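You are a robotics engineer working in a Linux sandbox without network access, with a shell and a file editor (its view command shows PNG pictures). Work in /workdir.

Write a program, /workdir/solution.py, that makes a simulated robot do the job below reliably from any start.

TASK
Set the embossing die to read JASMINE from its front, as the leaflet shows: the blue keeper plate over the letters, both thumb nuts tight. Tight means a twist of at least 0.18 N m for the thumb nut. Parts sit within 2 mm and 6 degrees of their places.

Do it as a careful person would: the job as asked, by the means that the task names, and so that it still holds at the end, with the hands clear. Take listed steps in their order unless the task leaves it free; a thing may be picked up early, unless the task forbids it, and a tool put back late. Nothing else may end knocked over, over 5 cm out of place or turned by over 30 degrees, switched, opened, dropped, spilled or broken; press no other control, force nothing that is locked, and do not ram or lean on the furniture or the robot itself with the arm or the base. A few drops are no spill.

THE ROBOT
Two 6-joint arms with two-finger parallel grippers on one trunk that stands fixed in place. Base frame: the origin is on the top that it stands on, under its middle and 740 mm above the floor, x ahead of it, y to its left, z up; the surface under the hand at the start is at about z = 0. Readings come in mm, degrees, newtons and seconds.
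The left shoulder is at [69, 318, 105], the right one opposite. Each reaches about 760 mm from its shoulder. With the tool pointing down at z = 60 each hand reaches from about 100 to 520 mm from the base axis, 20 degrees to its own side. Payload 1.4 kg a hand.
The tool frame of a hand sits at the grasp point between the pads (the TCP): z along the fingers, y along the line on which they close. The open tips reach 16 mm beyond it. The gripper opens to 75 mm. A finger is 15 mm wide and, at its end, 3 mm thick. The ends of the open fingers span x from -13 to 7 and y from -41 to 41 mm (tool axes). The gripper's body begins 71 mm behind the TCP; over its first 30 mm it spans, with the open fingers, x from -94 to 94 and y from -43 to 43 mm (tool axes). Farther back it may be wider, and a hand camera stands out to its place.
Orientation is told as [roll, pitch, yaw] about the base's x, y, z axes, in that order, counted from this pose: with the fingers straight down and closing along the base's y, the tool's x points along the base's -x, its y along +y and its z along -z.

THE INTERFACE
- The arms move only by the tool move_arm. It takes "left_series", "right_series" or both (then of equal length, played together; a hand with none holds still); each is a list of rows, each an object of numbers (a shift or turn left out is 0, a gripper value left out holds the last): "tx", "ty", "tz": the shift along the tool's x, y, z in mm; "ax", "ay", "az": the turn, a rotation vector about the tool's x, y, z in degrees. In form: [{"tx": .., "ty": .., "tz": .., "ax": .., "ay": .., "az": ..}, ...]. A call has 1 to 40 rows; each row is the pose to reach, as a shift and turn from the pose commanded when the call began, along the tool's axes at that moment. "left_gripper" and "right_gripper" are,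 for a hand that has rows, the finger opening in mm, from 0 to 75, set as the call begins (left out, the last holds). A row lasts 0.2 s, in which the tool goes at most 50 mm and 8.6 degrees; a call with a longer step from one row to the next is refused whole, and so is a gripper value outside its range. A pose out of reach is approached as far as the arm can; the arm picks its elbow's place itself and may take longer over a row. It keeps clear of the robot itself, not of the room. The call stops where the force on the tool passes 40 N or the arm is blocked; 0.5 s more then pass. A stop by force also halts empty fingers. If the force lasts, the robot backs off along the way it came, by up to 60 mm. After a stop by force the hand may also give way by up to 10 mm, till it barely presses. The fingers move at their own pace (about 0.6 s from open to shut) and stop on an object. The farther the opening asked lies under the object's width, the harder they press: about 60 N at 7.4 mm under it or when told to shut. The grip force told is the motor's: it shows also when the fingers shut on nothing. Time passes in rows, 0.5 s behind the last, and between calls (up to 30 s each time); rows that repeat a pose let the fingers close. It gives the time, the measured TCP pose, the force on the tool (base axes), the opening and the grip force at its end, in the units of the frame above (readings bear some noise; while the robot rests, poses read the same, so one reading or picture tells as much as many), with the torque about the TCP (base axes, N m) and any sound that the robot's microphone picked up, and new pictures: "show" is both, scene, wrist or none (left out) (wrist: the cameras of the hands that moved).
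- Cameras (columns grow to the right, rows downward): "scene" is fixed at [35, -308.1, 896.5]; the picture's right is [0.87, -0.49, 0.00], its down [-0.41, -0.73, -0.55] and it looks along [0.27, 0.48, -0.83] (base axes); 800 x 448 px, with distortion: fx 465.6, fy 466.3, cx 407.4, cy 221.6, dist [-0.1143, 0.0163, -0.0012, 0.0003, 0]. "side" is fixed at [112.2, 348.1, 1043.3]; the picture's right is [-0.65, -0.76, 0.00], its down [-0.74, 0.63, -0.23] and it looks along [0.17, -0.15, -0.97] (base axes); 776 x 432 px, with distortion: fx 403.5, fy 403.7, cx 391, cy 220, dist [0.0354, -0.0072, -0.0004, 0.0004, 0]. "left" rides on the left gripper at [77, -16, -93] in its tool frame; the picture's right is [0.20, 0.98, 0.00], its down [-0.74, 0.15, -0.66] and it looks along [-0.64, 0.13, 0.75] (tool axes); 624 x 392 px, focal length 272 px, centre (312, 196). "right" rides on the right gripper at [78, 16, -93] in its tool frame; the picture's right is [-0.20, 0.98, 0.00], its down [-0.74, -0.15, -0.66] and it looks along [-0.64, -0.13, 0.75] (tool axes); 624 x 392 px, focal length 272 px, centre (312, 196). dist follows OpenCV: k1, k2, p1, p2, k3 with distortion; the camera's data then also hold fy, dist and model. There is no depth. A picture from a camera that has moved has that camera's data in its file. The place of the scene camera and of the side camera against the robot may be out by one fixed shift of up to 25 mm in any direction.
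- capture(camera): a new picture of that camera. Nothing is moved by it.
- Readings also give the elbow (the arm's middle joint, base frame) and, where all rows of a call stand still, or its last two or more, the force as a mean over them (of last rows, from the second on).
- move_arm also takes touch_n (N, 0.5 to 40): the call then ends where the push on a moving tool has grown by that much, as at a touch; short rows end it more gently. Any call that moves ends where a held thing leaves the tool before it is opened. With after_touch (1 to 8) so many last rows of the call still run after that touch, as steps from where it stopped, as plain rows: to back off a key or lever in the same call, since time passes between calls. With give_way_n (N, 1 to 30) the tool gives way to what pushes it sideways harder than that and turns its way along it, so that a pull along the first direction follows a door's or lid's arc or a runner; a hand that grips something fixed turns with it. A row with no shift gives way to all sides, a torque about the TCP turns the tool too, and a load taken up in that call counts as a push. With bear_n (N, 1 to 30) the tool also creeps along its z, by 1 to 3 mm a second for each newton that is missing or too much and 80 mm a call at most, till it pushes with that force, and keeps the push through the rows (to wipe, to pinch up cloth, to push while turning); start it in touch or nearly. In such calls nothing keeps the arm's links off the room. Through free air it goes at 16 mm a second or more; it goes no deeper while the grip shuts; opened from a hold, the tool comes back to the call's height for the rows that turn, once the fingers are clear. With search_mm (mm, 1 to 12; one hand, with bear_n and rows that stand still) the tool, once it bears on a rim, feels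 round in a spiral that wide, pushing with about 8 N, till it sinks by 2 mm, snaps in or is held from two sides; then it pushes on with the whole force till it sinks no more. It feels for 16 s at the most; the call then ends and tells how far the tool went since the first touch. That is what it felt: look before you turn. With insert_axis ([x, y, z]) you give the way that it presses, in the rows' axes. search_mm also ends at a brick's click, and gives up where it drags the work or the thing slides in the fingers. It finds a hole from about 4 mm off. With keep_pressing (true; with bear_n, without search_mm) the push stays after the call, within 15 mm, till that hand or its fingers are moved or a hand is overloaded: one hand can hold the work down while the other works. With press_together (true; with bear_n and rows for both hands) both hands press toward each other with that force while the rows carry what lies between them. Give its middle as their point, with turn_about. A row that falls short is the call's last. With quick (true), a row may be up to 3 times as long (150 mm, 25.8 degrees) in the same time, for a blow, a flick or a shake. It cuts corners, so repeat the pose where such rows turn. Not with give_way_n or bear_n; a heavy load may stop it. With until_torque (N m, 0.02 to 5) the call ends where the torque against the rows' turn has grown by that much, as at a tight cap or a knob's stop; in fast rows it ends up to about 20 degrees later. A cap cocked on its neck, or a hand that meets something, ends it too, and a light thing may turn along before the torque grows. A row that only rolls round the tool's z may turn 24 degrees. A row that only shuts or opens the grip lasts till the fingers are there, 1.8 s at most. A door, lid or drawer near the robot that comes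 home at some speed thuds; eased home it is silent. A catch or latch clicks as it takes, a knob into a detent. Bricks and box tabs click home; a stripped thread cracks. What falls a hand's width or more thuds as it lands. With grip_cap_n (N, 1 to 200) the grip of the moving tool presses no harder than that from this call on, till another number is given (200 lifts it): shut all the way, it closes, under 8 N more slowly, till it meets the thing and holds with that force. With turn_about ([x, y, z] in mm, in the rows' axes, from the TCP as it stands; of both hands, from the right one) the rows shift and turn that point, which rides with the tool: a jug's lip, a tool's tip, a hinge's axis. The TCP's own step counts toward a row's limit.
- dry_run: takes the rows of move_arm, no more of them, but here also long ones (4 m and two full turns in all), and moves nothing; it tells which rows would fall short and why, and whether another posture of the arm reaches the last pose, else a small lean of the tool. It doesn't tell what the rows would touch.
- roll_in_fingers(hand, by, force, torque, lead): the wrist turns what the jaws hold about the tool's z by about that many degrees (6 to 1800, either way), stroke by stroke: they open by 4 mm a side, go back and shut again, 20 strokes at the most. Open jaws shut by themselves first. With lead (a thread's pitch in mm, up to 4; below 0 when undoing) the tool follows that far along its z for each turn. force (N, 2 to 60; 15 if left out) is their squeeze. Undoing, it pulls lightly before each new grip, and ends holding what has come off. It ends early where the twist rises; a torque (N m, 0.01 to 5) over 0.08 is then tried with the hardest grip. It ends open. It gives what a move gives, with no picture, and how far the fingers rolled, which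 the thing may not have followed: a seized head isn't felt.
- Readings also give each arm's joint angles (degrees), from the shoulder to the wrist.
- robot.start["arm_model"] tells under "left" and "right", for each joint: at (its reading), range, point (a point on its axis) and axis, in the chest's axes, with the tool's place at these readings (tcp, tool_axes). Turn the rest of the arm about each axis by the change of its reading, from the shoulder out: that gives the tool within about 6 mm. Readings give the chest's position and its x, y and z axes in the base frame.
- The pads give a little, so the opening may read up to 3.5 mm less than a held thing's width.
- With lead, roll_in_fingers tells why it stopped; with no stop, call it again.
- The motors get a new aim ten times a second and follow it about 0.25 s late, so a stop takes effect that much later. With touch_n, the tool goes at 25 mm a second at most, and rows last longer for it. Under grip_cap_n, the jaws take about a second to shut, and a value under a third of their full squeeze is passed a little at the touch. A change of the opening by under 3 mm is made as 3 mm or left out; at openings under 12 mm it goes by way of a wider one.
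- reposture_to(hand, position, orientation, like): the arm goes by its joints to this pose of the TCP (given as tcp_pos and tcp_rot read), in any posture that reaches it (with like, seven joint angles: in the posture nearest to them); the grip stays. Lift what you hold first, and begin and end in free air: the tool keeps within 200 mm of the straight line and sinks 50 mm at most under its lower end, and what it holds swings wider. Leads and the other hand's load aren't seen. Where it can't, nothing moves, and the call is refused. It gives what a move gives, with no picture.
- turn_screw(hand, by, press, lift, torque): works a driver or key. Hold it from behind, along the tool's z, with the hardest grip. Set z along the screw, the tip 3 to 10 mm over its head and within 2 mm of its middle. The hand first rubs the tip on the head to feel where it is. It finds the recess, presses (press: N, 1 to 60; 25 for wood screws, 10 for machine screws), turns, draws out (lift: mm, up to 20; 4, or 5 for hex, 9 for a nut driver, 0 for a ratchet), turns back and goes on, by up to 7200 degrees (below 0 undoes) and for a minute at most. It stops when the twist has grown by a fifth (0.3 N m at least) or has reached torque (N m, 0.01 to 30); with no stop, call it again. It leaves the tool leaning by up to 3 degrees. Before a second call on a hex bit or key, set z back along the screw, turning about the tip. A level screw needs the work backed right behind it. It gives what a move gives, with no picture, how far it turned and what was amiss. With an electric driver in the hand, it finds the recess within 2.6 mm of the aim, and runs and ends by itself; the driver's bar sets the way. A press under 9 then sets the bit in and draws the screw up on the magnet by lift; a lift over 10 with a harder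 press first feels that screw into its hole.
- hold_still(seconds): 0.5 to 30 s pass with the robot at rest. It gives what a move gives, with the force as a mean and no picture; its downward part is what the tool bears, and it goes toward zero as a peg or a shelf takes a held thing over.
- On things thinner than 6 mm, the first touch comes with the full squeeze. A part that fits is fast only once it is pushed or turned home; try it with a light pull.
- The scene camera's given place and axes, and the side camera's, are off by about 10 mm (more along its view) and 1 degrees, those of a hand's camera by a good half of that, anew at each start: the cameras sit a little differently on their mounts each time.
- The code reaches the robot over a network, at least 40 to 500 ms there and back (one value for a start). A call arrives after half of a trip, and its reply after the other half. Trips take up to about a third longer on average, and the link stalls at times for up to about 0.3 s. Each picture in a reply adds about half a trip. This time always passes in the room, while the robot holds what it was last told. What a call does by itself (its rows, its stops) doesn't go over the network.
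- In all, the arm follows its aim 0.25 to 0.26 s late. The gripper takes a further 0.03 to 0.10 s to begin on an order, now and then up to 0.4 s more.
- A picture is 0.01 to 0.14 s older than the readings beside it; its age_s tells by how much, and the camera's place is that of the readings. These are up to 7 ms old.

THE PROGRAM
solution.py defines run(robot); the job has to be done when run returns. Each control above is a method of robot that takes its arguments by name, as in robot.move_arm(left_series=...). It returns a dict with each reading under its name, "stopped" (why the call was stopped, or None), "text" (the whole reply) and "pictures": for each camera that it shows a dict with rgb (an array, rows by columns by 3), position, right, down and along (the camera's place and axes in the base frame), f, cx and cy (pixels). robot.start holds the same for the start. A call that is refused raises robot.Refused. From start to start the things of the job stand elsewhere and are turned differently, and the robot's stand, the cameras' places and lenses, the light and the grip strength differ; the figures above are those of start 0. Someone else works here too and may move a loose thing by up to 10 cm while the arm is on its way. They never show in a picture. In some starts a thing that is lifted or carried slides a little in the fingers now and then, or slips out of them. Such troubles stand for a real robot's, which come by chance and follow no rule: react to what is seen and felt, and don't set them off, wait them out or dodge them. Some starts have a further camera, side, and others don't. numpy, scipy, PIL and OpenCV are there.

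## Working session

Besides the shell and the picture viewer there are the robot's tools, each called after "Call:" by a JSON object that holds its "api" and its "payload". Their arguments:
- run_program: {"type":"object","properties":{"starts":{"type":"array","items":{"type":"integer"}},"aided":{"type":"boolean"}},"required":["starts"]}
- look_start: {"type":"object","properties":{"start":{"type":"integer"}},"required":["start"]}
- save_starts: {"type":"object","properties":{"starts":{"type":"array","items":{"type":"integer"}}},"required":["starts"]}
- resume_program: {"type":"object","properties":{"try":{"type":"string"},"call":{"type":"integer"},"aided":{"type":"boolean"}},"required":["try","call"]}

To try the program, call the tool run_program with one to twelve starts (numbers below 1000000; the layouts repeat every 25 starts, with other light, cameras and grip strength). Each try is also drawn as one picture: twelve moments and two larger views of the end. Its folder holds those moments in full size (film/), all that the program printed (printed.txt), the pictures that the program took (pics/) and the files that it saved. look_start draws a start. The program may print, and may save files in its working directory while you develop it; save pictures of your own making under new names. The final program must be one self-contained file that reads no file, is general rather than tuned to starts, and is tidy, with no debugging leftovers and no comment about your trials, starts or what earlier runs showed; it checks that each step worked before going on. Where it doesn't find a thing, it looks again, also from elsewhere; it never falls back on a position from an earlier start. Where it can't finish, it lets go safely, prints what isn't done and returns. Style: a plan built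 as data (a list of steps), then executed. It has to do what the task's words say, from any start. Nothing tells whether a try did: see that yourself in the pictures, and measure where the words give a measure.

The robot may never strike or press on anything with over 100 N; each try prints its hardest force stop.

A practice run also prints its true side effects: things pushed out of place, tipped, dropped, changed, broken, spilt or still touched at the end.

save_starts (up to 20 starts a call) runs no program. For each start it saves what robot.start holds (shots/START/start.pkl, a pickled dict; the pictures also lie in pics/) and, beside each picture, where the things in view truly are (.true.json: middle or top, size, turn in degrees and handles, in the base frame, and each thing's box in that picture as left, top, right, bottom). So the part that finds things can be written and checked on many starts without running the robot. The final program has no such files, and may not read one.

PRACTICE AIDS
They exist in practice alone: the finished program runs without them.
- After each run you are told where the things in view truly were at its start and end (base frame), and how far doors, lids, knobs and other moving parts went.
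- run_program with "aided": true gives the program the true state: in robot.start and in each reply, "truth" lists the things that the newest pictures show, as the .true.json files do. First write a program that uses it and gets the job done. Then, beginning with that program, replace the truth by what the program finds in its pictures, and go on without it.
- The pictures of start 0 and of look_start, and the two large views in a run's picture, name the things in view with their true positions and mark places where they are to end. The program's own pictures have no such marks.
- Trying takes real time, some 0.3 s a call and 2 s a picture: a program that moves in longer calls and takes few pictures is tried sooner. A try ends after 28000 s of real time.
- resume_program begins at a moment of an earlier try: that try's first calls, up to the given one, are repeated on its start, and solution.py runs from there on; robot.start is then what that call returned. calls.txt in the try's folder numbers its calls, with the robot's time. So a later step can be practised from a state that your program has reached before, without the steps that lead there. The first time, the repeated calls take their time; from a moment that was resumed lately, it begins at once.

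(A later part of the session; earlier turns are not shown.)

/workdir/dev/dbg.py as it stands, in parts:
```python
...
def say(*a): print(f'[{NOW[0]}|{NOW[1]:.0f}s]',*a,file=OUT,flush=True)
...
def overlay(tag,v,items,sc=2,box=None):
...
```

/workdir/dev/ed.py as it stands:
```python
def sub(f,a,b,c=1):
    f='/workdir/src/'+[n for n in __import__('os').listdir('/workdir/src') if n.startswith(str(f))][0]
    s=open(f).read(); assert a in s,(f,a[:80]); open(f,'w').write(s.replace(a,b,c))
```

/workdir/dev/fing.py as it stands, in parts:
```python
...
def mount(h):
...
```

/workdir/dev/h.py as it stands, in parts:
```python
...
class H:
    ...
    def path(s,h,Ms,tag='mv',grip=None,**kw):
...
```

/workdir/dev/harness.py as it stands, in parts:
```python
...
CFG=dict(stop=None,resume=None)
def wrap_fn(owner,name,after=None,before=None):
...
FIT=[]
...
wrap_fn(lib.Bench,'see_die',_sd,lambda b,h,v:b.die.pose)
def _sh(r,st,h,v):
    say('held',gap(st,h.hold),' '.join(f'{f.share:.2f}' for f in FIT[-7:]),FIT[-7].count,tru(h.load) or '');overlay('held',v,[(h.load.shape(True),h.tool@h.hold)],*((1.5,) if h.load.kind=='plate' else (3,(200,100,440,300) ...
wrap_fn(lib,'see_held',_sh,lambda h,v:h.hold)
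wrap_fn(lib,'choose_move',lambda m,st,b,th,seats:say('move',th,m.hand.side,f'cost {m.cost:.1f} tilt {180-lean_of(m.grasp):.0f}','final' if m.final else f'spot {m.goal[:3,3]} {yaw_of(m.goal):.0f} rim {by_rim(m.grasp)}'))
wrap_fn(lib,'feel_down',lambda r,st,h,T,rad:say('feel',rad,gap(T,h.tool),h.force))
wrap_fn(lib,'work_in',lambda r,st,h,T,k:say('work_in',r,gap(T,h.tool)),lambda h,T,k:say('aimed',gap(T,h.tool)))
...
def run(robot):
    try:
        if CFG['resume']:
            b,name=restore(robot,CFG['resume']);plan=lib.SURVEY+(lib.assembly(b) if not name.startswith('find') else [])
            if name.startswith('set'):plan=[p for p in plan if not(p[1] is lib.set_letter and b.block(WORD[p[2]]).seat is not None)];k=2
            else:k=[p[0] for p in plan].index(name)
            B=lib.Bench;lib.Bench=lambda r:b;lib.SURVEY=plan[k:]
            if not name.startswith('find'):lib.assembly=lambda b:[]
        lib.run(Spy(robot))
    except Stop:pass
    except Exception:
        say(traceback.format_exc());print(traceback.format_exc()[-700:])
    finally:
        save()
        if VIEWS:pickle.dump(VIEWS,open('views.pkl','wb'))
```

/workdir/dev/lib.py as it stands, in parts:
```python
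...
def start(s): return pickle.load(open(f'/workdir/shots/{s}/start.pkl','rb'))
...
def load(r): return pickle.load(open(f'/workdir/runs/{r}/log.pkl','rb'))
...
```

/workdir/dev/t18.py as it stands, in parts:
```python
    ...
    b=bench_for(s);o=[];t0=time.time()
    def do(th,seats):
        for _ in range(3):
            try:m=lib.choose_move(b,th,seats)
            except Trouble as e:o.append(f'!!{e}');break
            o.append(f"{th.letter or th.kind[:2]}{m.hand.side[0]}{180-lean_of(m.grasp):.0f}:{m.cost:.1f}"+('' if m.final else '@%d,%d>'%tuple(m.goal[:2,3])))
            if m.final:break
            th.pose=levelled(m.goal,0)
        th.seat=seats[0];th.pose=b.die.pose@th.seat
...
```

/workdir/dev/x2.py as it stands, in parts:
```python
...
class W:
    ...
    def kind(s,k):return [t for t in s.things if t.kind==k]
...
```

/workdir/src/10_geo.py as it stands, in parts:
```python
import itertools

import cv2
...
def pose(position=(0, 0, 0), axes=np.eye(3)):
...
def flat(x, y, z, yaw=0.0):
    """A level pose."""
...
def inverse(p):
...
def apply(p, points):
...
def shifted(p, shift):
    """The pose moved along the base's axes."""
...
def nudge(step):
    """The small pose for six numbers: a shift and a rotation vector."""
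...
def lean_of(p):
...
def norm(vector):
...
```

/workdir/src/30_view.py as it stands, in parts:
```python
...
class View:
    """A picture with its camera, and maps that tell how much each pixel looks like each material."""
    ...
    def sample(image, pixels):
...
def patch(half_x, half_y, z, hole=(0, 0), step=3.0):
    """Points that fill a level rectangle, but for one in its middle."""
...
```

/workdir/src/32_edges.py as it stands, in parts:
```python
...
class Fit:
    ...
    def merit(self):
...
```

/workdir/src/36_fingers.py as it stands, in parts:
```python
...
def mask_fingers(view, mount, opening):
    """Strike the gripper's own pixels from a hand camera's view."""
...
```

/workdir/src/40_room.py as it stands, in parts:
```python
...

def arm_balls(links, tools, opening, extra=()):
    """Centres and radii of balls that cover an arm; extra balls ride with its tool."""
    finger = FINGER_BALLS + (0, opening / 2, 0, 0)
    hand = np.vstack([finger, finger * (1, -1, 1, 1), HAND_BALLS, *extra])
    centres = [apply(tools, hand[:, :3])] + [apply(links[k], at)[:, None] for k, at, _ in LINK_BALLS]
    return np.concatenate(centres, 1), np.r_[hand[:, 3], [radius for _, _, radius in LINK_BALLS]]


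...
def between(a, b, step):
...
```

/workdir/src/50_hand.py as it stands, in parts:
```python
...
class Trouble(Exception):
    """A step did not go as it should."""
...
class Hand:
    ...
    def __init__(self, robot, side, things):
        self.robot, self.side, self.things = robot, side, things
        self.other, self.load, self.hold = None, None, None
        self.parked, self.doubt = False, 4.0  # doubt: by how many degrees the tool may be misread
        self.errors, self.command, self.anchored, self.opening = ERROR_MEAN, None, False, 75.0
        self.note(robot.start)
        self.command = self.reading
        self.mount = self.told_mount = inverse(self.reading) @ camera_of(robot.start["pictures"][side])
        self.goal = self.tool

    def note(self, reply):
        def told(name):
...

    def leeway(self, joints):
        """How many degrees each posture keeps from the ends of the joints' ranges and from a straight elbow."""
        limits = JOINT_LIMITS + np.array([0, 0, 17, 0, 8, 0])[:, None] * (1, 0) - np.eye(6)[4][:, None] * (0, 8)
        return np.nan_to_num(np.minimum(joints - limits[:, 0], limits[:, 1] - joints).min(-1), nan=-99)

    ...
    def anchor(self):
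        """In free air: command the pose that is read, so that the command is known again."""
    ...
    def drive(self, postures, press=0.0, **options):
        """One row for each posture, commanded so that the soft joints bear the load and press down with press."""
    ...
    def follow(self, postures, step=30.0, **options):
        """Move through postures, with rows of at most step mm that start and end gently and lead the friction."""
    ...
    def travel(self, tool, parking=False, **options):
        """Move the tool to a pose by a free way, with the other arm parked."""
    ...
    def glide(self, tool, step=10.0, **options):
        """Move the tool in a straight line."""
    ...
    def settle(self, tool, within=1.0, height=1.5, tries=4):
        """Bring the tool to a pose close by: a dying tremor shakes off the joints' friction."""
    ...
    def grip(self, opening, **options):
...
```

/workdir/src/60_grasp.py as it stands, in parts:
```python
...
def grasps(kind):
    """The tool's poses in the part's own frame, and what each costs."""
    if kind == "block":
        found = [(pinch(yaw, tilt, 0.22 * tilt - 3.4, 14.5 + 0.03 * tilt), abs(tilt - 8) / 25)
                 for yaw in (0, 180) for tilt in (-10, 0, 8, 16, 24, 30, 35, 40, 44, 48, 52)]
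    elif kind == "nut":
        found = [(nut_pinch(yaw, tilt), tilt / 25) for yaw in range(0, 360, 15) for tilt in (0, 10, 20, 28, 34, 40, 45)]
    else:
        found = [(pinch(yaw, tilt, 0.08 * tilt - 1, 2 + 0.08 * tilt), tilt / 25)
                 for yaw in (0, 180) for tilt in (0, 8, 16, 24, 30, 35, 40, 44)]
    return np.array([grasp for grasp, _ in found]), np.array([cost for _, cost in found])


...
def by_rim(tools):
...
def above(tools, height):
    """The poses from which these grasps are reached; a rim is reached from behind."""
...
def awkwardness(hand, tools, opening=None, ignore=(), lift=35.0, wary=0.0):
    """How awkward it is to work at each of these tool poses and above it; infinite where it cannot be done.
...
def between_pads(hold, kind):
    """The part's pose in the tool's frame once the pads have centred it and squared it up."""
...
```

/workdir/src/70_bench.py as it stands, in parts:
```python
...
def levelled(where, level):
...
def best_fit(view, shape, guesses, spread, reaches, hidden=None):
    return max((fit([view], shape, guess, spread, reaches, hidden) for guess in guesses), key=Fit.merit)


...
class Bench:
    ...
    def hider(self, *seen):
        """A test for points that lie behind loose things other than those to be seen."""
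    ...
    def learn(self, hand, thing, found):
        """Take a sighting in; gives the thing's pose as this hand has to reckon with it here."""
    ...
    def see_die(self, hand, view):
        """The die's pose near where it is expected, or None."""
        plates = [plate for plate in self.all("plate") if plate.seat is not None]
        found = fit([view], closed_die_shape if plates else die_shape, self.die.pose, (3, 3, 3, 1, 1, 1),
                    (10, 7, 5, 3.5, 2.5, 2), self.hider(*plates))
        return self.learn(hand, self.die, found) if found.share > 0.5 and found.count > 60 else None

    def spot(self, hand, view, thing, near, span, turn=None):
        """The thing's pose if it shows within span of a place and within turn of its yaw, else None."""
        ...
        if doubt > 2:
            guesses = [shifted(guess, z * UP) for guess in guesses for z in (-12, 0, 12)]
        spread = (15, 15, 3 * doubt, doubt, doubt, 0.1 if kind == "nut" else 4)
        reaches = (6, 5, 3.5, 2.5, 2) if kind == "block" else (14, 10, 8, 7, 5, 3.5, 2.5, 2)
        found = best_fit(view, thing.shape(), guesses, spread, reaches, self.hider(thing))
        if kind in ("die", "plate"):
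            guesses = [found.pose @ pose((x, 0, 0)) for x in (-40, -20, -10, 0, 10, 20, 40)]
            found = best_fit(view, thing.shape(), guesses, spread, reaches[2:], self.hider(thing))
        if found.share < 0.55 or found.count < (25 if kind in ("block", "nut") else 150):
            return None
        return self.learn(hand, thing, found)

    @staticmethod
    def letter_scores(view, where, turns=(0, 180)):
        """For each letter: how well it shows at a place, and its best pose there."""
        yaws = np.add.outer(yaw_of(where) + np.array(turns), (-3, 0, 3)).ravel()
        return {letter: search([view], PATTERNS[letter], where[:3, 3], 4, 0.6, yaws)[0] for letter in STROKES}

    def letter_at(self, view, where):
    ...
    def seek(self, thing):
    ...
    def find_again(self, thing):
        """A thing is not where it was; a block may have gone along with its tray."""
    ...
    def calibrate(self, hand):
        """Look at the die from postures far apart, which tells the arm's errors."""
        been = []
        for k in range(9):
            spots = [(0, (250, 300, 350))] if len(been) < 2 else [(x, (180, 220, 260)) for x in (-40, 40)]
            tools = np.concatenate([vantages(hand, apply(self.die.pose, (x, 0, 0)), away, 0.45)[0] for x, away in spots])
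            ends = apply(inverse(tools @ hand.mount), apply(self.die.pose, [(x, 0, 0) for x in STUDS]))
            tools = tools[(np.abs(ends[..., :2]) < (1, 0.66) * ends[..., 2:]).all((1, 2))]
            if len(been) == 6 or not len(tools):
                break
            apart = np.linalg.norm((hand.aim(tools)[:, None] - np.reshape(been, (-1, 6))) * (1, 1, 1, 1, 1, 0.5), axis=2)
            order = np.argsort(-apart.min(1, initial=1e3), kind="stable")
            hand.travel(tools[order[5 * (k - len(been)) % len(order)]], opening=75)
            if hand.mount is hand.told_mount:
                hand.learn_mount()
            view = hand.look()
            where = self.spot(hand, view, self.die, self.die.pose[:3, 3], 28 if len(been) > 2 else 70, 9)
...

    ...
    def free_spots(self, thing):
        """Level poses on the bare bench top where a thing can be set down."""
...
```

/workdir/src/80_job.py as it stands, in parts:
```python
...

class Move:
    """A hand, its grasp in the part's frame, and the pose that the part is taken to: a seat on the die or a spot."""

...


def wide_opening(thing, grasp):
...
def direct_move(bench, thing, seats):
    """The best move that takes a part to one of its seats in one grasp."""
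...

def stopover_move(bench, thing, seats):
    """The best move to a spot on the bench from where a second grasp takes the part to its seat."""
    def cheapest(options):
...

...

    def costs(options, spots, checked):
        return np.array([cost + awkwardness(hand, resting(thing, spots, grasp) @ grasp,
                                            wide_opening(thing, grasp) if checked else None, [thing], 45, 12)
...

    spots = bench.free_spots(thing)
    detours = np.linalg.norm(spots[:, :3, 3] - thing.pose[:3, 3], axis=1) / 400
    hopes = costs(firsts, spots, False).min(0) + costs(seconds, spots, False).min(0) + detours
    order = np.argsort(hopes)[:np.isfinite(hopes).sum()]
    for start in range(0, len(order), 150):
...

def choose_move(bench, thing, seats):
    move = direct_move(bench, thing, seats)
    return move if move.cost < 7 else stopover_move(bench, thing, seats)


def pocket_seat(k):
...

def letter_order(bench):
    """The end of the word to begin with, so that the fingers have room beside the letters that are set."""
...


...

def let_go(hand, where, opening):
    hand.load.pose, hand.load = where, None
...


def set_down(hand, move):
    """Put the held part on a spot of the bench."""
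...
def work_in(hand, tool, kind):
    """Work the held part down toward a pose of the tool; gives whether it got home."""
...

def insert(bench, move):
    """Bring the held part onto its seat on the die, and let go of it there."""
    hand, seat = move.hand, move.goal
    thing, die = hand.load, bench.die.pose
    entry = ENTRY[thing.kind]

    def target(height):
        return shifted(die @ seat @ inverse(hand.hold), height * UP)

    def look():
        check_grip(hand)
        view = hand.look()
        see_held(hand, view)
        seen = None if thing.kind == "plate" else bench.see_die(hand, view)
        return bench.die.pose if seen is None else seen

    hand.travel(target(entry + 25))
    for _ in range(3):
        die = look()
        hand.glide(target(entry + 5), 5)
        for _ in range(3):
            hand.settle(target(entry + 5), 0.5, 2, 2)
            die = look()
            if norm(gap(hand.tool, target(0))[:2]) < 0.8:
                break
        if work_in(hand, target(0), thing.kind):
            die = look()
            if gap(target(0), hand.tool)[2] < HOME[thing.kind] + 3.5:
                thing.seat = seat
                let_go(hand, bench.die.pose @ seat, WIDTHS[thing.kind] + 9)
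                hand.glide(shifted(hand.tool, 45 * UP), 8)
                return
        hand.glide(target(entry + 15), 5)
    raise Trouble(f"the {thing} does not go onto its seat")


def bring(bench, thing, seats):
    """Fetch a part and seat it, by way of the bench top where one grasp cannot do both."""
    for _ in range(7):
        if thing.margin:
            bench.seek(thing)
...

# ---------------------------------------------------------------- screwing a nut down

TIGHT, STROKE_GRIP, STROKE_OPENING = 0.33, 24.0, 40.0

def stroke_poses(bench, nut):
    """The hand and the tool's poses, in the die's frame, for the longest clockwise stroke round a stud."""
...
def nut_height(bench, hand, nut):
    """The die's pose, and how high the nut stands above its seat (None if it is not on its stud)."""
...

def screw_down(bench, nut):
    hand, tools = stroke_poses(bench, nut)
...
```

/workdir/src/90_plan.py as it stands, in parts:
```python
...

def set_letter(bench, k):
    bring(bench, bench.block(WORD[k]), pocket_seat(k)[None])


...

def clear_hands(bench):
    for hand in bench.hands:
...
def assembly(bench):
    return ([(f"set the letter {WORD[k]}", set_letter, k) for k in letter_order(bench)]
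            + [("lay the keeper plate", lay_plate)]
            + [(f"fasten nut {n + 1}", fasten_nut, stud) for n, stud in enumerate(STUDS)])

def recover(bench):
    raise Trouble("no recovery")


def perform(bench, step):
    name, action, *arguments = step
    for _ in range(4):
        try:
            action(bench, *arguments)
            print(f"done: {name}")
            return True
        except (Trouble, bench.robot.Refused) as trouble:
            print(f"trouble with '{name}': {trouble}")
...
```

```bash
cd /workdir; python3 - <<'E'
import sys;sys.path.insert(0,'dev')
from ed import sub
# --- what the camera can see past the fingers
sub(50,'''        self.goal = self.tool

    def note''','''        self.goal, self.open_view = self.tool, View(robot.start["pictures"][side])
        mask_fingers(self.open_view, self.mount, 75)

    def note''')
sub(50,'''    def leeway(self, joints):''','''    def sees(self, tools, points):
        """For each pose of the tool: the share of the points that its camera has in view past the open fingers."""
        pixels = self.open_view.pixels(apply(inverse(tools @ self.mount), points))
        return View.sample(self.open_view.clear, pixels).mean(1)

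    def leeway(self, joints):''')
sub(70,'''            ends = apply(inverse(tools @ hand.mount), apply(self.die.pose, [(x, 0, 0) for x in STUDS]))
            tools = tools[(np.abs(ends[..., :2]) < (1, 0.66) * ends[..., 2:]).all((1, 2))]
            if len(been) == 6 or not len(tools):
                break
''','''            if len(been) == 6 or not len(tools):
                break
            shares = hand.sees(tools, apply(self.die.pose, patch(135, 30, 0, step=15)))
            tools = tools[shares >= min(0.88, shares.max() - 0.1)]
''')
sub(70,'''    return max((fit([view], shape, guess, spread, reaches, hidden) for guess in guesses), key=Fit.merit)
''','''    """The best fit from several level guesses, leaving out those that end up leaning."""
    fits = [fit([view], shape, guess, spread, reaches, hidden) for guess in guesses]
    return max(fits, key=lambda found: (lean_of(found.pose) < 2 + 2.5 * spread[3], found.merit()))
''')
sub(70,'''        found = fit([view], closed_die_shape if plates else die_shape, self.die.pose, (3, 3, 3, 1, 1, 1),
''','''        found = fit([view], closed_die_shape if plates else die_shape, self.die.pose, (3, 3, 2, 0.6, 0.6, 0.6),
''')
sub(70,'''        if found.share < 0.55 or found.count < (25 if kind in ("block", "nut") else 150):
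            return None
        return self.learn(hand, thing, found)
''','''        if found.share < 0.55 or found.count < (25 if kind in ("block", "nut") else 150):
            return None
        return self.learn(hand, thing, found)

    def see_again(self, hand, thing, where):
        """The pose of a thing that was just seen, now from close by; None if it is gone."""
        found = fit([hand.look()], thing.shape(), where, (1.2, 1.2, 1.2, 0.6, 0.6, 0.1 if thing.kind == "nut" else 1),
                    (8, 6, 5, 3.5, 2.5, 2), self.hider(thing), noise=1.0)
        return found.pose if found.share > 0.4 and norm(gap(where, found.pose)[:3]) < 6 else None
''')
sub(60,'for tilt in (-10, 0, 8, 16, 24, 30, 35, 40, 44, 48, 52)]','for tilt in (-10, 0, 8, 16, 24, 30, 35, 38, 40, 42, 44, 48, 52)]')
s=open('src/80_job.py').read()
a=s.index('def letter_order');b=s.index('def let_go')
s=s[:a]+'''def seats_of(bench, thing):
    """The poses, in the die's frame, that a part may end in."""
    if thing.kind == "block":
        return pocket_seat(WORD.index(thing.letter))[None]
    if thing.kind == "plate":
        return flat(0, 0, 0, np.array([0, 180]))
    taken = [nut.seat[0, 3] for nut in bench.all("nut") if nut.seat is not None]
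    return flat(next(x for x in STUDS if x not in taken), 0, PLATE_TOP, np.arange(0, 360, 15))


def letter_order(bench):
    """The word's blocks, beginning at the end that leaves the fingers more room in the tray and on the die."""
    def cost(blocks):
        total, poses = 0, [block.pose for block in blocks]
        for block in blocks:
            try:
                total += choose_move(bench, block, seats_of(bench, block), roughly=True).cost
            except Trouble:
                total += 100
            block.pose = bench.die.pose @ seats_of(bench, block)[0]
        for block, where in zip(blocks, poses):
            block.pose = where
        return total
    blocks = [bench.block(letter) for letter in WORD]
    return min((blocks, blocks[::-1]), key=cost)


# ---------------------------------------------------------------- handling the parts

# Heights above its seat at which a part first meets the die, and at which it is home or safely on its way.
ENTRY = {"block": 10.0, "plate": 26.5, "nut": 18.5}
HOME = {"block": 0.0, "plate": 0.0, "nut": 9.0}


def lowest(hand, tool):
    """The height of the held part's lowest point at a pose of the tool."""
    balls = hand.load.balls()
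    return (apply(tool @ hand.hold, balls[:, :3])[:, 2] - balls[:, 3]).min() + 3


def check_grip(hand):
    expected = {"plate": 8.0, "nut": 11.7}[hand.load.kind] if by_rim(inverse(hand.hold)) else WIDTHS[hand.load.kind]
    if not expected - 4 < hand.width < expected + 4:
        raise Trouble(f"the {hand.load} is not held as it should be")


def see_held(hand):
    """Check on the part in the fingers, and note it if it has slid; gives the view."""
    view = hand.look()
    check_grip(hand)
    shape, turn = hand.load.shape(held=True), np.kron(np.eye(2), hand.tool[:3, :3])

    def refit(guess, spread, reaches):
        prior = turn @ np.diag(np.array(spread) ** -2.0) @ turn.T
        return fit([view], shape, hand.tool @ guess, prior, reaches, noise=1.5)

    found = refit(hand.hold, (0.6, 0.3, 0.6, 0.3, 1, 0.3), (4, 3, 2))
    middle = pose(TIP - (0, 0, 5))
    slid = max((refit(middle @ nudge(np.array([x, 0, z, 0, pitch, 0])) @ inverse(middle) @ hand.hold,
                      (4, 0.3, 4, 0.3, 10, 0.3), (8, 6, 5, 3.5, 2.5, 2))
                for x, z, pitch in ((0, 0, 0), (-4, 0, 0), (4, 0, 0), (0, 4, 0), (0, 0, -10), (0, 0, 10))), key=Fit.merit)
    if slid.share > max(found.share + 0.12, 0.5) and slid.count > 1.25 * found.count:
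        found = slid
    if found.share > 0.35:
        hand.hold = inverse(hand.tool) @ found.pose
    hand.load.pose = hand.tool @ hand.hold
    return view


def take(bench, thing, move):
    """Pick a part up. Gives False, with the part's place corrected, if it has to be planned anew."""
    hand, grasp, expected = move.hand, move.grasp, thing.pose
    hand.travel(above(expected @ grasp, 35), opening=wide_opening(thing, grasp))
    where = bench.spot(hand, hand.look(), thing, expected[:3, 3], 20, 9)
    if where is not None and (norm(gap(expected, thing.pose)) > 12
                              or np.isinf(awkwardness(hand, thing.pose @ grasp, None, lift=25))):
        return False
    for stage in range(3):
        if where is None:
            hand.glide(above(expected @ grasp, 35))
            bench.find_again(thing)
            return False
        tool = above(where @ grasp, 1.5) if by_rim(grasp) else where @ grasp
        if stage == 2 or stage and norm(gap(hand.tool, tool)[:3]) < 2:
            break
        hand.glide(tool, 6)
        hand.settle(tool, 1.0, 1.2, 2)
        where = bench.see_again(hand, thing, where)
    if by_rim(grasp):
        tool = where @ grasp
        for share in (0.6, -0.1):
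            hand.glide(shifted(tool, (above(tool, 0) - tool)[:3, 3] * share), 2, press=2)
    hand.grip(0)
    hand.load, hand.hold = thing, between_pads(inverse(hand.tool) @ where, thing.kind)
    check_grip(hand)
    hand.glide(above(tool, 40 + max(0, where[2, 3] - lowest(hand, tool))), 6)
    check_grip(hand)
    return True


'''+s[b:]
a=s.index('def insert');b=s.index('# ---------------------------------------------------------------- screwing')
s=s[:a]+'''def insert(bench, move):
    """Bring the held part onto its seat on the die, and let go of it there."""
    hand, seat = move.hand, move.goal
    thing, die = hand.load, bench.die.pose
    entry = ENTRY[thing.kind]

    def target(height):
        return shifted(die @ seat @ inverse(hand.hold), height * UP)

    def look():
        seen = bench.see_die(hand, see_held(hand))
        return bench.die.pose if seen is None else seen

    for _ in range(3):
        aside = pose((0, -50 * np.sign(hand.mount[1, 3]) * (thing.kind == "plate"), 0))
        hand.travel(target(entry + 22) @ aside)
        die = look()
        hand.glide(target(entry + 22), 10)
        hand.glide(target(entry + 5), 5)
        for _ in range(3):
            hand.settle(target(entry + 5), 0.5, 2, 2)
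            die = die if thing.kind == "plate" else look()
            if norm(gap(hand.tool, target(0))[:2]) < 0.8:
                break
        if work_in(hand, target(0), thing.kind):
            check_grip(hand)
            thing.seat = seat
            let_go(hand, bench.die.pose @ seat, WIDTHS[thing.kind] + 9)
            hand.glide(shifted(hand.tool, 45 * UP), 8)
            return
        hand.glide(target(entry + 15), 5)
    raise Trouble(f"the {thing} does not go onto its seat")


def bring(bench, thing):
    """Fetch a part and seat it, by way of the bench top where one grasp cannot do both."""
    for _ in range(7):
        if thing.margin:
            bench.seek(thing)
        move = choose_move(bench, thing, seats_of(bench, thing))
        if take(bench, thing, move):
            if move.final:
                return insert(bench, move)
            set_down(move.hand, move)
    raise Trouble(f"the {thing} cannot be picked up")


'''+s[b:]
a=s.index('def screw_down')
s=s[:a]+'''def tighten(hand, die, tools):
    """Turn slowly with the hardest grip; gives whether the nut has resisted as a tight one does."""
    hand.follow(hand.aim(die @ tools[:1]) if False else np.array([hand.joints, hand.aim(die @ tools[0])]))
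    hand.grip(0)
    postures = hand.aim(die @ tools[:9])
    stopped = hand.drive(np.vstack([between(a, b, 2.5)[1:] for a, b in zip(postures, postures[1:])]),
                         may_stop=True, until_torque=TIGHT)
    hand.grip(STROKE_OPENING)
    hand.anchor()
    return bool(stopped) and "torque" in stopped


def screw_down(bench, nut):
    hand, tools = stroke_poses(bench, nut)
    at = len(tools) // 2
    hand.travel(shifted(bench.die.pose @ tools[at], 40 * UP), opening=STROKE_OPENING)
    die, height = nut_height(bench, hand, nut)
    if height is None:
        nut.seat, nut.margin = None, 1
        raise Trouble("the nut is not on its stud")
    hand.glide(die @ tools[at], 6)
    for stroke in range(4 + 3600 // (5 * len(tools))):
        postures = hand.aim(die @ tools)
        hand.follow(np.vstack([hand.joints, postures[at::-1]]))
        hand.settle(die @ tools[0], 1.5, 1.5, 1)
        hand.grip(STROKE_GRIP)
        stopped = hand.follow(postures, may_stop=True, until_torque=0.15)
        at = np.argmin(np.abs(postures - hand.joints).sum(1))
        hand.grip(STROKE_OPENING)
        hand.anchor()
        if stopped or stroke % 3 == 2:
            die, height = nut_height(bench, hand, nut)
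            if height is not None and height < (2 if stopped else 0.6):
                at = min(at, len(tools) - 9)
                if tighten(hand, die, tools[at:]):
                    hand.glide(shifted(hand.tool, 45 * UP), 8)
                    return
    raise Trouble("the nut does not come down tight")


'''
s=s.replace('hand.follow(hand.aim(die @ tools[:1]) if False else np.array([hand.joints, hand.aim(die @ tools[0])]))','hand.follow(np.array([hand.joints, hand.aim(die @ tools[0])]))')
s=s.replace('TIGHT, STROKE_GRIP, STROKE_OPENING = 0.33, 24.0, 40.0','TIGHT, STROKE_GRIP, STROKE_OPENING = 0.28, 24.0, 42.0')
s=s.replace('''def stopover_move(bench, thing, seats):
    """The best move to a spot on the bench from where a second grasp takes the part to its seat."""''','''def stopover_move(bench, thing, seats, roughly=False):
    """The best move to a spot on the bench from where a second grasp takes the part to its seat.
    Roughly, only its cost is wanted."""''')
s=s.replace('''
    def costs(options, spots, checked):''','''    if roughly:
        return Move(sum(min(option[0] for option in options) for options in (firsts, seconds)) + 3, None, None, None, False)

    def costs(options, spots, checked):''')
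s=s.replace('''def choose_move(bench, thing, seats):
    move = direct_move(bench, thing, seats)
    return move if move.cost < 7 else stopover_move(bench, thing, seats)''','''def choose_move(bench, thing, seats, roughly=False):
    move = direct_move(bench, thing, seats)
    return move if move.cost < DETOUR else stopover_move(bench, thing, seats, roughly)''')
s=s.replace('''class Move:''','''DETOUR = 7.0  # a single grasp that costs more is given up for two


class Move:''')
open('src/80_job.py','w').write(s)

s=open('src/90_plan.py').read()
a=s.index('def set_letter');b=s.index('def clear_hands')
s=s[:a]+'''def next_fetch(bench):
    """Of the plate and the nuts that lie too far for a proper grasp: the easiest one to bring nearer, and how."""
    moves = []
    for part in bench.all("nut") + bench.all("plate"):
        if part.margin:
            bench.seek(part)
        if direct_move(bench, part, seats_of(bench, part)).cost >= DETOUR:
            with contextlib.suppress(Trouble):
                moves.append((part, stopover_move(bench, part, seats_of(bench, part))))
    return min(moves, key=lambda option: option[1].cost, default=(None, None))


def fetch_far_parts(bench):
    for _ in range(8):
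        part, move = next_fetch(bench)
        if part is None:
            return
        if take(bench, part, move):
            set_down(move.hand, move)


def lay_plate(bench):
    bring(bench, bench.all("plate")[0])


def fasten_nut(bench, stud):
    nut = next((nut for nut in bench.all("nut") if nut.seat is not None and nut.seat[0, 3] == stud), None)
    if nut is None:
        nut = min((nut for nut in bench.all("nut") if nut.seat is None),
                  key=lambda nut: direct_move(bench, nut, seats_of(bench, nut)).cost)
        bring(bench, nut)
    screw_down(bench, nut)


'''+s[b:]
s=s.replace('''    return ([(f"set the letter {WORD[k]}", set_letter, k) for k in letter_order(bench)]
''','''    return ([("fetch the far parts", fetch_far_parts)]
            + [(f"set the {block}", bring, block) for block in letter_order(bench)]
''')
s=s.replace('''def recover(bench):
    raise Trouble("no recovery")
''','''def recover(bench):
    """After a trouble: get the hands empty and clear of the work."""
    for hand in bench.hands:
        thing = hand.load
        if thing and hand.width < 5:
            let_go(hand, levelled(hand.tool @ hand.hold, 0), 40)
            thing.margin = 1
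        if not hand.parked:
            hand.glide(shifted(hand.tool, 40 * UP), 6, may_stop=True)
        if hand.load:
            set_down(hand, stopover_move(bench, thing, seats_of(bench, thing)))
''')
open('src/90_plan.py','w').write(s)
sub(10,'import itertools\n','import contextlib\nimport itertools\n')

s=open('dev/harness.py').read()
s=s.replace("def _sh(r,st,h,v):","def _sh(v,st,h):").replace("wrap_fn(lib,'see_held',_sh,lambda h,v:h.hold)","wrap_fn(lib,'see_held',_sh,lambda h:h.hold)")
s=s.replace("wrap_fn(lib,'choose_move',lambda m,st,b,th,seats:say('move'","wrap_fn(lib,'take',None,lambda b,th,m:say('move'")
s=s.replace("' '.join(f'{f.share:.2f}' for f in FIT[-7:]),FIT[-7].count","' '.join(f'{f.share:.1f}/{f.count}' for f in FIT[-7:])")
s=s.replace("wrap_fn(lib,'feel_down'","""def _sa(r,st,b,h,th,where):
    say('again','NONE' if r is None else gap(where,r),f'{FIT[-1].share:.2f} {FIT[-1].count}');overlay('again',LOOK[0],[(th.shape(),FIT[-1].pose)],1.5)
LOOK=[None]
wrap_fn(lib.Hand,'look',lambda v,st,h:LOOK.__setitem__(0,v))
wrap_fn(lib.Bench,'see_again',_sa)
wrap_fn(lib,'feel_down'""")
s=s.replace("""            if name.startswith('set'):plan=[p for p in plan if not(p[1] is lib.set_letter and b.block(WORD[p[2]]).seat is not None)];k=2
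""","""            if name.startswith('set'):plan=[p for p in plan if not(p[0].startswith('set') and p[2].seat is not None)];k=3
""")
open('dev/harness.py','w').write(s)
s=open('dev/t18.py').read()
a=s.index("    def do(th,seats):")
s=s[:a]+'''    def name(th,m):return f"{th.letter or th.kind[:2]}{m.hand.side[0]}{180-lean_of(m.grasp):.0f}:{m.cost:.1f}"+('' if m.final else '@%d,%d>'%tuple(m.goal[:2,3]))
    def do(th):
        seats=seats_of(b,th)
        for _ in range(3):
            try:m=lib.choose_move(b,th,seats)
            except Trouble as e:o.append(f'!!{e}');break
            o.append(name(th,m))
            if m.final:break
            th.pose=levelled(m.goal,0)
        th.seat=seats[0];th.pose=b.die.pose@th.seat
    order=letter_order(b) if all(b.block(c) for c in WORD) else []
    for _ in range(5):
        th,m=next_fetch(b)
        if th is None:break
        o.append(name(th,m));th.pose=levelled(m.goal,0)
    o.append('|')
    for th in order:do(th)
    do(b.all('plate')[0])
    for _ in range(2):
        n=min((n for n in b.all('nut') if n.seat is None),key=lambda n:direct_move(b,n,seats_of(b,n)).cost)
        do(n);h,T=stroke_poses(b,n);o.append(f'[{h.side[0]}{5*len(T)}/{180-lean_of(T[0]):.0f}]')
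    print(s,*o,'%.0fs'%(time.time()-t0),flush=True)
'''
open('dev/t18.py','w').write(s)
E
cd dev; (python3 t18.py 0 1 2 3 4 5 6 7 8 9 10 11 12 > /tmp/a.txt 2>&1 & python3 t18.py 13 14 15 16 17 18 19 20 21 22 23 24 > /tmp/b.txt 2>&1; wait); cat /tmp/a.txt /tmp/b.txt | cut -c1-330
```

```text
0 | Jl8:1.7 Al8:1.7 Sl8:1.7 Ml8:1.9 Il8:1.7 Nl0:2.8 El8:2.0 plr24:2.6 nul0:2.0 [l240/0] nur0:1.9 [l235/0] 10s
1 nur66:6.9@480,-160> pll66:8.6@390,-190> | Jl16:2.0 Al16:2.1 Sl16:2.2 Ml24:2.4 Il24:2.4 Nl30:2.7 El30:2.8 plr24:2.9 nur10:2.2 [l235/0] nul45:3.4 [l105/45] 20s
2 nur66:7.2@480,-160> pll66:8.8@480,-250> | Jl16:2.0 Al16:2.1 Sl16:2.2 Ml24:2.4 Il24:2.4 Nl30:3.0 El30:2.9 plr24:2.9 nur10:2.2 [l235/0] nur40:3.2 [l105/45] 20s
3 nur66:7.1@480,-160> | Er38:2.8 Nr35:2.7 Ir30:2.6 Mr24:2.4 Sr24:2.5 Ar24:2.3 Jr24:2.4 !!the plate is out of reach nur10:2.3 [r225/10] nul28:5.8@480,170> nur45:3.5 [r80/45] 13s
4 | Jl8:1.8 Al16:2.1 Sl8:2.0 Ml38:2.9 Il16:2.2 Nl44:3.2 El35:2.8 pll0:1.9 nul0:1.8 [l235/0] nul0:1.7 [l240/0] 9s
5 nul66:7.1@480,-160> | Jl16:2.0 Al16:2.1 Sl16:2.2 Ml24:2.4 Il24:2.4 Nl30:2.7 El30:2.8 pll40:3.3 nur10:2.2 [l235/0] nur40:3.2 [l105/45] 15s
6 | Jl8:1.7 Al8:2.0 Sl8:1.9 Ml30:2.7 Il16:2.1 Nl38:3.0 El30:2.6 pll0:1.8 nul0:1.7 [l235/0] nul0:1.7 [l245/0] 8s
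7 nur66:7.0@450,-220> | Er38:2.9 Nr35:2.8 Ir30:2.6 Mr30:2.5 Sr24:2.4 Ar24:2.3 Jr16:2.3 pll44:3.7 nur10:2.3 [r225/10] nur45:3.4 [r75/45] 12s
8 nur66:6.9@480,-160> nul66:7.5@510,80> plr66:9.3@630,-220> | Er38:2.9 Nr8:3.5@150,-70> Nr35:2.8 Ir30:2.6 Mr24:2.5 Sr24:2.4 Ar24:2.4 Jr16:2.3 plr30:3.1 nur10:2.3 [r225/10] nur45:3.5 [r75/45] 24s
9 | Jl8:1.7 Al8:1.7 Sl8:1.9 Ml8:1.9 Il8:1.9 Nl8:1.8 El8:1.8 plr24:2.6 nul0:1.9 [l240/0] nur0:1.9 [l230/0] 9s
10 nur66:6.9@480,-160> plr66:7.8@570,-190> | Jl16:2.0 Al16:2.1 Sl16:2.2 Ml24:2.4 Il24:2.4 Nl8:3.3@150,-40> Nl30:2.6 El30:2.9 plr24:2.9 nur10:2.2 [l235/0] nur40:3.2 [l105/45] 23s
11 | Jl8:1.7 Al8:2.1 Sl8:1.9 Ml30:2.6 Il16:2.1 Nl38:3.0 El30:2.6 pll0:1.8 nul0:1.7 [l235/0] nul0:1.7 [l245/0] 6s
12 nur66:6.9@510,-220> nul66:7.1@450,-130> pll66:8.9@540,-340> | Er38:2.8 Nr35:2.7 Ir30:2.6 Mr30:2.5 Sr30:2.6 Ar24:2.4 Jr24:2.4 plr24:2.9 nur10:2.3 [r225/10] nur45:3.4 [r75/45] 19s
13 | El8:2.9 Nl8:2.7 Il8:1.9 Ml8:2.0 Sl8:1.8 Al8:1.7 Jl8:1.7 pll16:2.5 nul0:1.8 [l240/0] nul0:2.0 [l235/0] 9s
14 | El8:3.1 Nl16:3.2@300,590> Nl8:1.9 Il8:2.2 Ml16:3.0 Sl8:2.0 Al8:1.8 Jl8:1.8 pll24:2.7 nul0:1.7 [l240/0] nul0:1.9 [l235/0] 10s
15 nur66:6.8@450,-100> plr66:7.6@570,-190> | Jl16:2.0 Al16:2.1 Sl16:2.2 Ml24:2.4 Il24:2.4 Nl8:3.3@150,-40> Nl30:2.6 El30:2.9 plr24:2.9 nur10:2.2 [l235/0] nur40:3.4 [l105/45] 22s
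16 | El8:2.1 Nl8:2.3 Il8:1.8 Ml8:2.0 Sl8:1.8 Al8:1.8 Jl8:1.7 plr16:2.5 nul0:1.7 [l245/0] nul0:1.7 [l210/10] 9s
17 nur66:6.8@510,-220> nur66:6.9@450,-130> pll66:8.8@420,-220> | Er38:3.0 Nr8:3.5@180,-100> Nr35:2.8 Ir30:2.6 Mr24:2.7 Sr24:2.4 Ar24:2.3 Jr16:2.2 plr24:3.0 nur10:2.3 [r225/10] nur45:3.4 [r75/45] 27s
18 | El0:2.5 Nl8:2.3 Il8:2.0 Ml8:2.1 Sl8:1.9 Al8:1.8 Jl8:1.8 pll16:2.4 nul0:1.7 [l240/0] nul0:1.8 [l235/0] 9s
19 | Jl8:1.7 Al16:2.1 Sl8:2.0 Ml38:2.9 Il16:2.2 Nl44:3.2 El35:2.8 pll0:1.8 nul0:1.7 [l235/0] nul0:1.7 [l245/0] 9s
20 nur66:6.8@480,-190> nur66:6.9@420,-130> plr66:8.9@600,-310> | Er38:2.8 Nr35:2.7 Ir30:2.6 Mr30:2.5 Sr24:2.4 Ar24:2.3 Jr16:2.2 plr30:3.0 nur10:2.2 [r225/10] nur45:3.4 [r75/45] 26s
21 | El8:2.7 Nl8:2.4 Il8:1.9 Ml8:1.9 Sl8:1.7 Al8:1.7 Jl8:1.7 pll16:2.4 nul0:1.7 [l240/0] nul0:1.8 [l235/0] 8s
22 | El24:2.4 Nl30:3.1 Il16:2.0 Ml30:2.7 Sl8:1.8 Al8:1.8 Jl8:1.7 pll0:1.8 nul0:1.7 [l240/0] nul0:1.8 [l240/0] 9s
23 | Jl8:1.7 Al16:2.1 Sl8:2.0 Ml35:2.9 Il16:2.2 Nl42:3.2 El30:2.9 pll0:1.9 nul0:1.7 [l235/0] nul0:1.7 [l240/0] 9s
24 | El8:3.0 Nl8:3.1 Il8:2.3 Ml16:2.9 Sl8:2.0 Al8:1.8 Jl8:1.8 pll24:2.7 nul0:1.7 [l240/0] nul0:1.7 [l235/0] 7s
```

```bash
cd /workdir; python3 - <<'E'
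import sys;sys.path.insert(0,'dev')
from ed import sub
s=open('src/90_plan.py').read()
a=s.index('def next_fetch');b=s.index('def fetch_far_parts')
s=s[:a]+'''def next_fetch(bench):
    """Of the plate and the nuts that lie too far for a proper grasp: the easiest one to bring nearer, and how.
    If none can be had, a nut that may be in the way."""
    def moves(parts, avoided=()):
        for part in parts:
            with contextlib.suppress(Trouble):
                yield part, stopover_move(bench, part, seats_of(bench, part), avoided=avoided)

    loose = [part for part in bench.all("nut") + bench.all("plate") if part.seat is None]
    for part in loose:
        if part.margin:
            bench.seek(part)
    far = [part for part in loose if direct_move(bench, part, seats_of(bench, part)).cost >= DETOUR]
    beside = [nut for nut in loose if nut.kind == "nut" and any(0 < apart(nut, part) < 200 for part in far)]
    options = list(moves(far)) or list(moves(beside, far))
    return min(options, key=lambda option: option[1].cost, default=(None, None))


'''+s[b:]
open('src/90_plan.py','w').write(s)
sub(80,'def stopover_move(bench, thing, seats, roughly=False):','def stopover_move(bench, thing, seats, roughly=False, avoided=()):')
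sub(80,'''    spots = bench.free_spots(thing)
''','''    spots = bench.free_spots(thing)
    for other in avoided:
        spots = spots[np.linalg.norm(spots[:, :3, 3] - other.pose[:3, 3], axis=1) > 330]
''')
sub(40,'''def arm_balls(''','''def apart(thing, other):
    return norm(thing.pose[:2, 3] - other.pose[:2, 3])


def arm_balls(''')
E
cd dev; python3 t18.py 3; cd ..; cat > solution.py <<'E'
import sys;sys.path.insert(0,'/workdir/dev')
from harness import run,CFG
CFG.update(views=True)
E
```

```text
3 nur66:7.1@480,-160> nul28:4.8@330,-10> plr66:7.9@570,-190> | Er38:2.8 Nr35:2.7 Ir30:2.6 Mr24:2.4 Sr24:2.5 Ar24:2.3 Jr24:2.4 plr24:2.9 nur10:2.2 [r225/10] nur45:3.4 [r80/45] 16s
```

Call:
{"api": "run_program", "payload": {"starts": [0,3], "aided": true}}

```text
start 0: the program ran to its end; ended at 789 s after 434 calls; force stops 0; side effects: none; picture: runs/033_start0/film.png
truly, at the start (base frame, mm): letter j block middle [351.0, 364.0, 19.0], turned -72.0 degrees; letter a block middle [336.0, 410.0, 19.0], turned -72.0 degrees; letter s block middle [404.0, 382.0, 19.0], turned -72.0 degrees; letter m block middle [359.0, 519.0, 19.0], turned -72.0 degrees; letter i block middle [389.0, 427.0, 19.0], turned -72.0 degrees; letter n block middle [291.0, 547.0, 19.0], turned -72.0 degrees; letter e block middle [306.0, 501.0, 19.0], turned -72.0 degrees; keeper plate middle [468.0, -146.0, 18.0], turned -100.0 degrees; thumb nut middle [362.0, -86.0, 9.0], turned 113.0 degrees; thumb nut middle [191.0, -146.0, 9.0], turned 150.0 degrees; letter t block middle [344.0, 564.0, 19.0], turned -72.0 degrees; plate rest middle [468.0, -146.0, 7.0], turned -100.0 degrees; letter o block middle [321.0, 456.0, 19.0], turned -72.0 degrees; letter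 tray middle [348.0, 464.0, 7.0], turned -72.0 degrees; letter l block middle [374.0, 473.0, 19.0], turned -72.0 degrees
truly, at the end (base frame, mm): letter j block middle [310.0, 190.0, 29.0], turned -91.0 degrees; letter a block middle [310.0, 170.0, 29.0], turned -91.0 degrees; letter s block middle [310.0, 150.0, 29.0], turned -91.0 degrees; letter m block middle [310.0, 130.0, 29.0], turned -91.0 degrees; letter i block middle [310.0, 110.0, 29.0], turned -91.0 degrees; letter n block middle [291.0, 547.0, 19.0], turned -72.0 degrees; letter e block middle [306.0, 501.0, 19.0], turned -72.0 degrees; keeper plate middle [468.0, -146.0, 18.0], turned -100.0 degrees; thumb nut middle [362.0, -86.0, 9.0], turned 113.0 degrees; thumb nut middle [191.0, -146.0, 9.0], turned 150.0 degrees; letter o block middle [321.0, 456.0, 19.0], turned -72.0 degrees; letter tray middle [348.0, 464.0, 7.0], turned -72.0 degrees; letter t block middle [344.0, 564.0, 19.0], turned -72.0 degrees; letter l block middle [374.0, 473.0, 19.0], turned -72.0 degrees
trouble with 'set the letter N': the letter N cannot be picked up
trouble with 'set the letter N': the letter N cannot be picked up
trouble with 'set the letter N': the letter N cannot be picked up
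trouble with 'set the letter N': the letter N cannot be picked up
NOT DONE: set the letter N; set the letter E; lay the keeper plate; fasten nut 1; fasten nut 2

start 3: the program ran to its end; ended at 585 s after 223 calls; force stops 0; side effects: letter e is still touched; picture: runs/033_start3/film.png
truly, at the start (base frame, mm): letter j block middle [368.0, 95.0, 19.0], turned 25.0 degrees; letter a block middle [325.0, 75.0, 19.0], turned 25.0 degrees; letter s block middle [345.0, 146.0, 19.0], turned 25.0 degrees; letter m block middle [214.0, 85.0, 19.0], turned 25.0 degrees; letter i block middle [301.0, 126.0, 19.0], turned 25.0 degrees; letter n block middle [194.0, 14.0, 19.0], turned 25.0 degrees; letter e block middle [238.0, 34.0, 19.0], turned 25.0 degrees; keeper plate middle [748.0, 125.0, 18.0], turned 31.0 degrees; thumb nut middle [592.0, 88.0, 9.0], turned 104.0 degrees; thumb nut middle [774.0, -104.0, 9.0], turned 26.0 degrees; leaflet middle [555.0, 333.0, 133.0], turned -1.0 degrees; letter l block middle [258.0, 105.0, 19.0], turned 25.0 degrees; letter tray middle [270.0, 80.0, 7.0], turned 25.0 degrees; letter o block middle [281.0, 54.0, 19.0], turned 25.0 degrees; letter t block middle [171.0, 65.0, 19.0], turned 25.0 degrees; plate rest middle [748.0, 125.0, 7.0], turned 31.0 degrees
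truly, at the end (base frame, mm): letter j block middle [368.0, 95.0, 19.0], turned 25.0 degrees; letter a block middle [325.0, 75.0, 19.0], turned 25.0 degrees; letter s block middle [345.0, 146.0, 19.0], turned 25.0 degrees; letter m block middle [214.0, 85.0, 19.0], turned 25.0 degrees; letter i block middle [301.0, 126.0, 19.0], turned 25.0 degrees; letter n block middle [198.0, 19.0, 19.0], turned 40.0 degrees; letter e block middle [565.0, -37.0, 90.0], turned 3.0 degrees; keeper plate middle [580.0, -238.0, 4.0], turned 3.0 degrees; thumb nut middle [391.0, -110.0, 9.0], turned 45.0 degrees; thumb nut middle [476.0, -164.0, 9.0], turned 35.0 degrees; plate rest middle [743.0, 122.0, 7.0], turned 32.0 degrees; letter o block middle [281.0, 54.0, 19.0], turned 25.0 degrees; letter tray middle [270.0, 80.0, 7.0], turned 25.0 degrees; letter l block middle [258.0, 105.0, 19.0], turned 25.0 degrees; leaflet middle [555.0, 333.0, 133.0], turned -1.0 degrees; letter t block middle [171.0, 65.0, 19.0], turned 25.0 degrees
trouble with 'set the letter E': the letter E does not go onto its seat
r/src/90_plan.py", line 112, in run
    while plan and perform(bench, plan[0]):
                   ~~~~~~~^^^^^^^^^^^^^^^^
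  File "/workdir/dev/harness.py", line 9, in g
    r=f(*a,**k)
  File "/workdir/src/90_plan.py", line 105, in perform
    recover(bench)
    ~~~~~~~^^^^^^^
  File "/workdir/src/90_plan.py", line 93, in recover
    set_down(hand, stopover_move(bench, thing, seats_of(bench, thing)))
                   ~~~~~~~~~~~~~^^^^^^^^^^^^^^^^^^^^^^^^^^^^^^^^^^^^^^
  File "/workdir/src/80_job.py", line 55, in stopover_move
    raise Trouble(f"the {thing} is out of reach" if seconds else f"the place of the {thing} is out of reach")
lib.Trouble: the place of the letter E is out of reach
```

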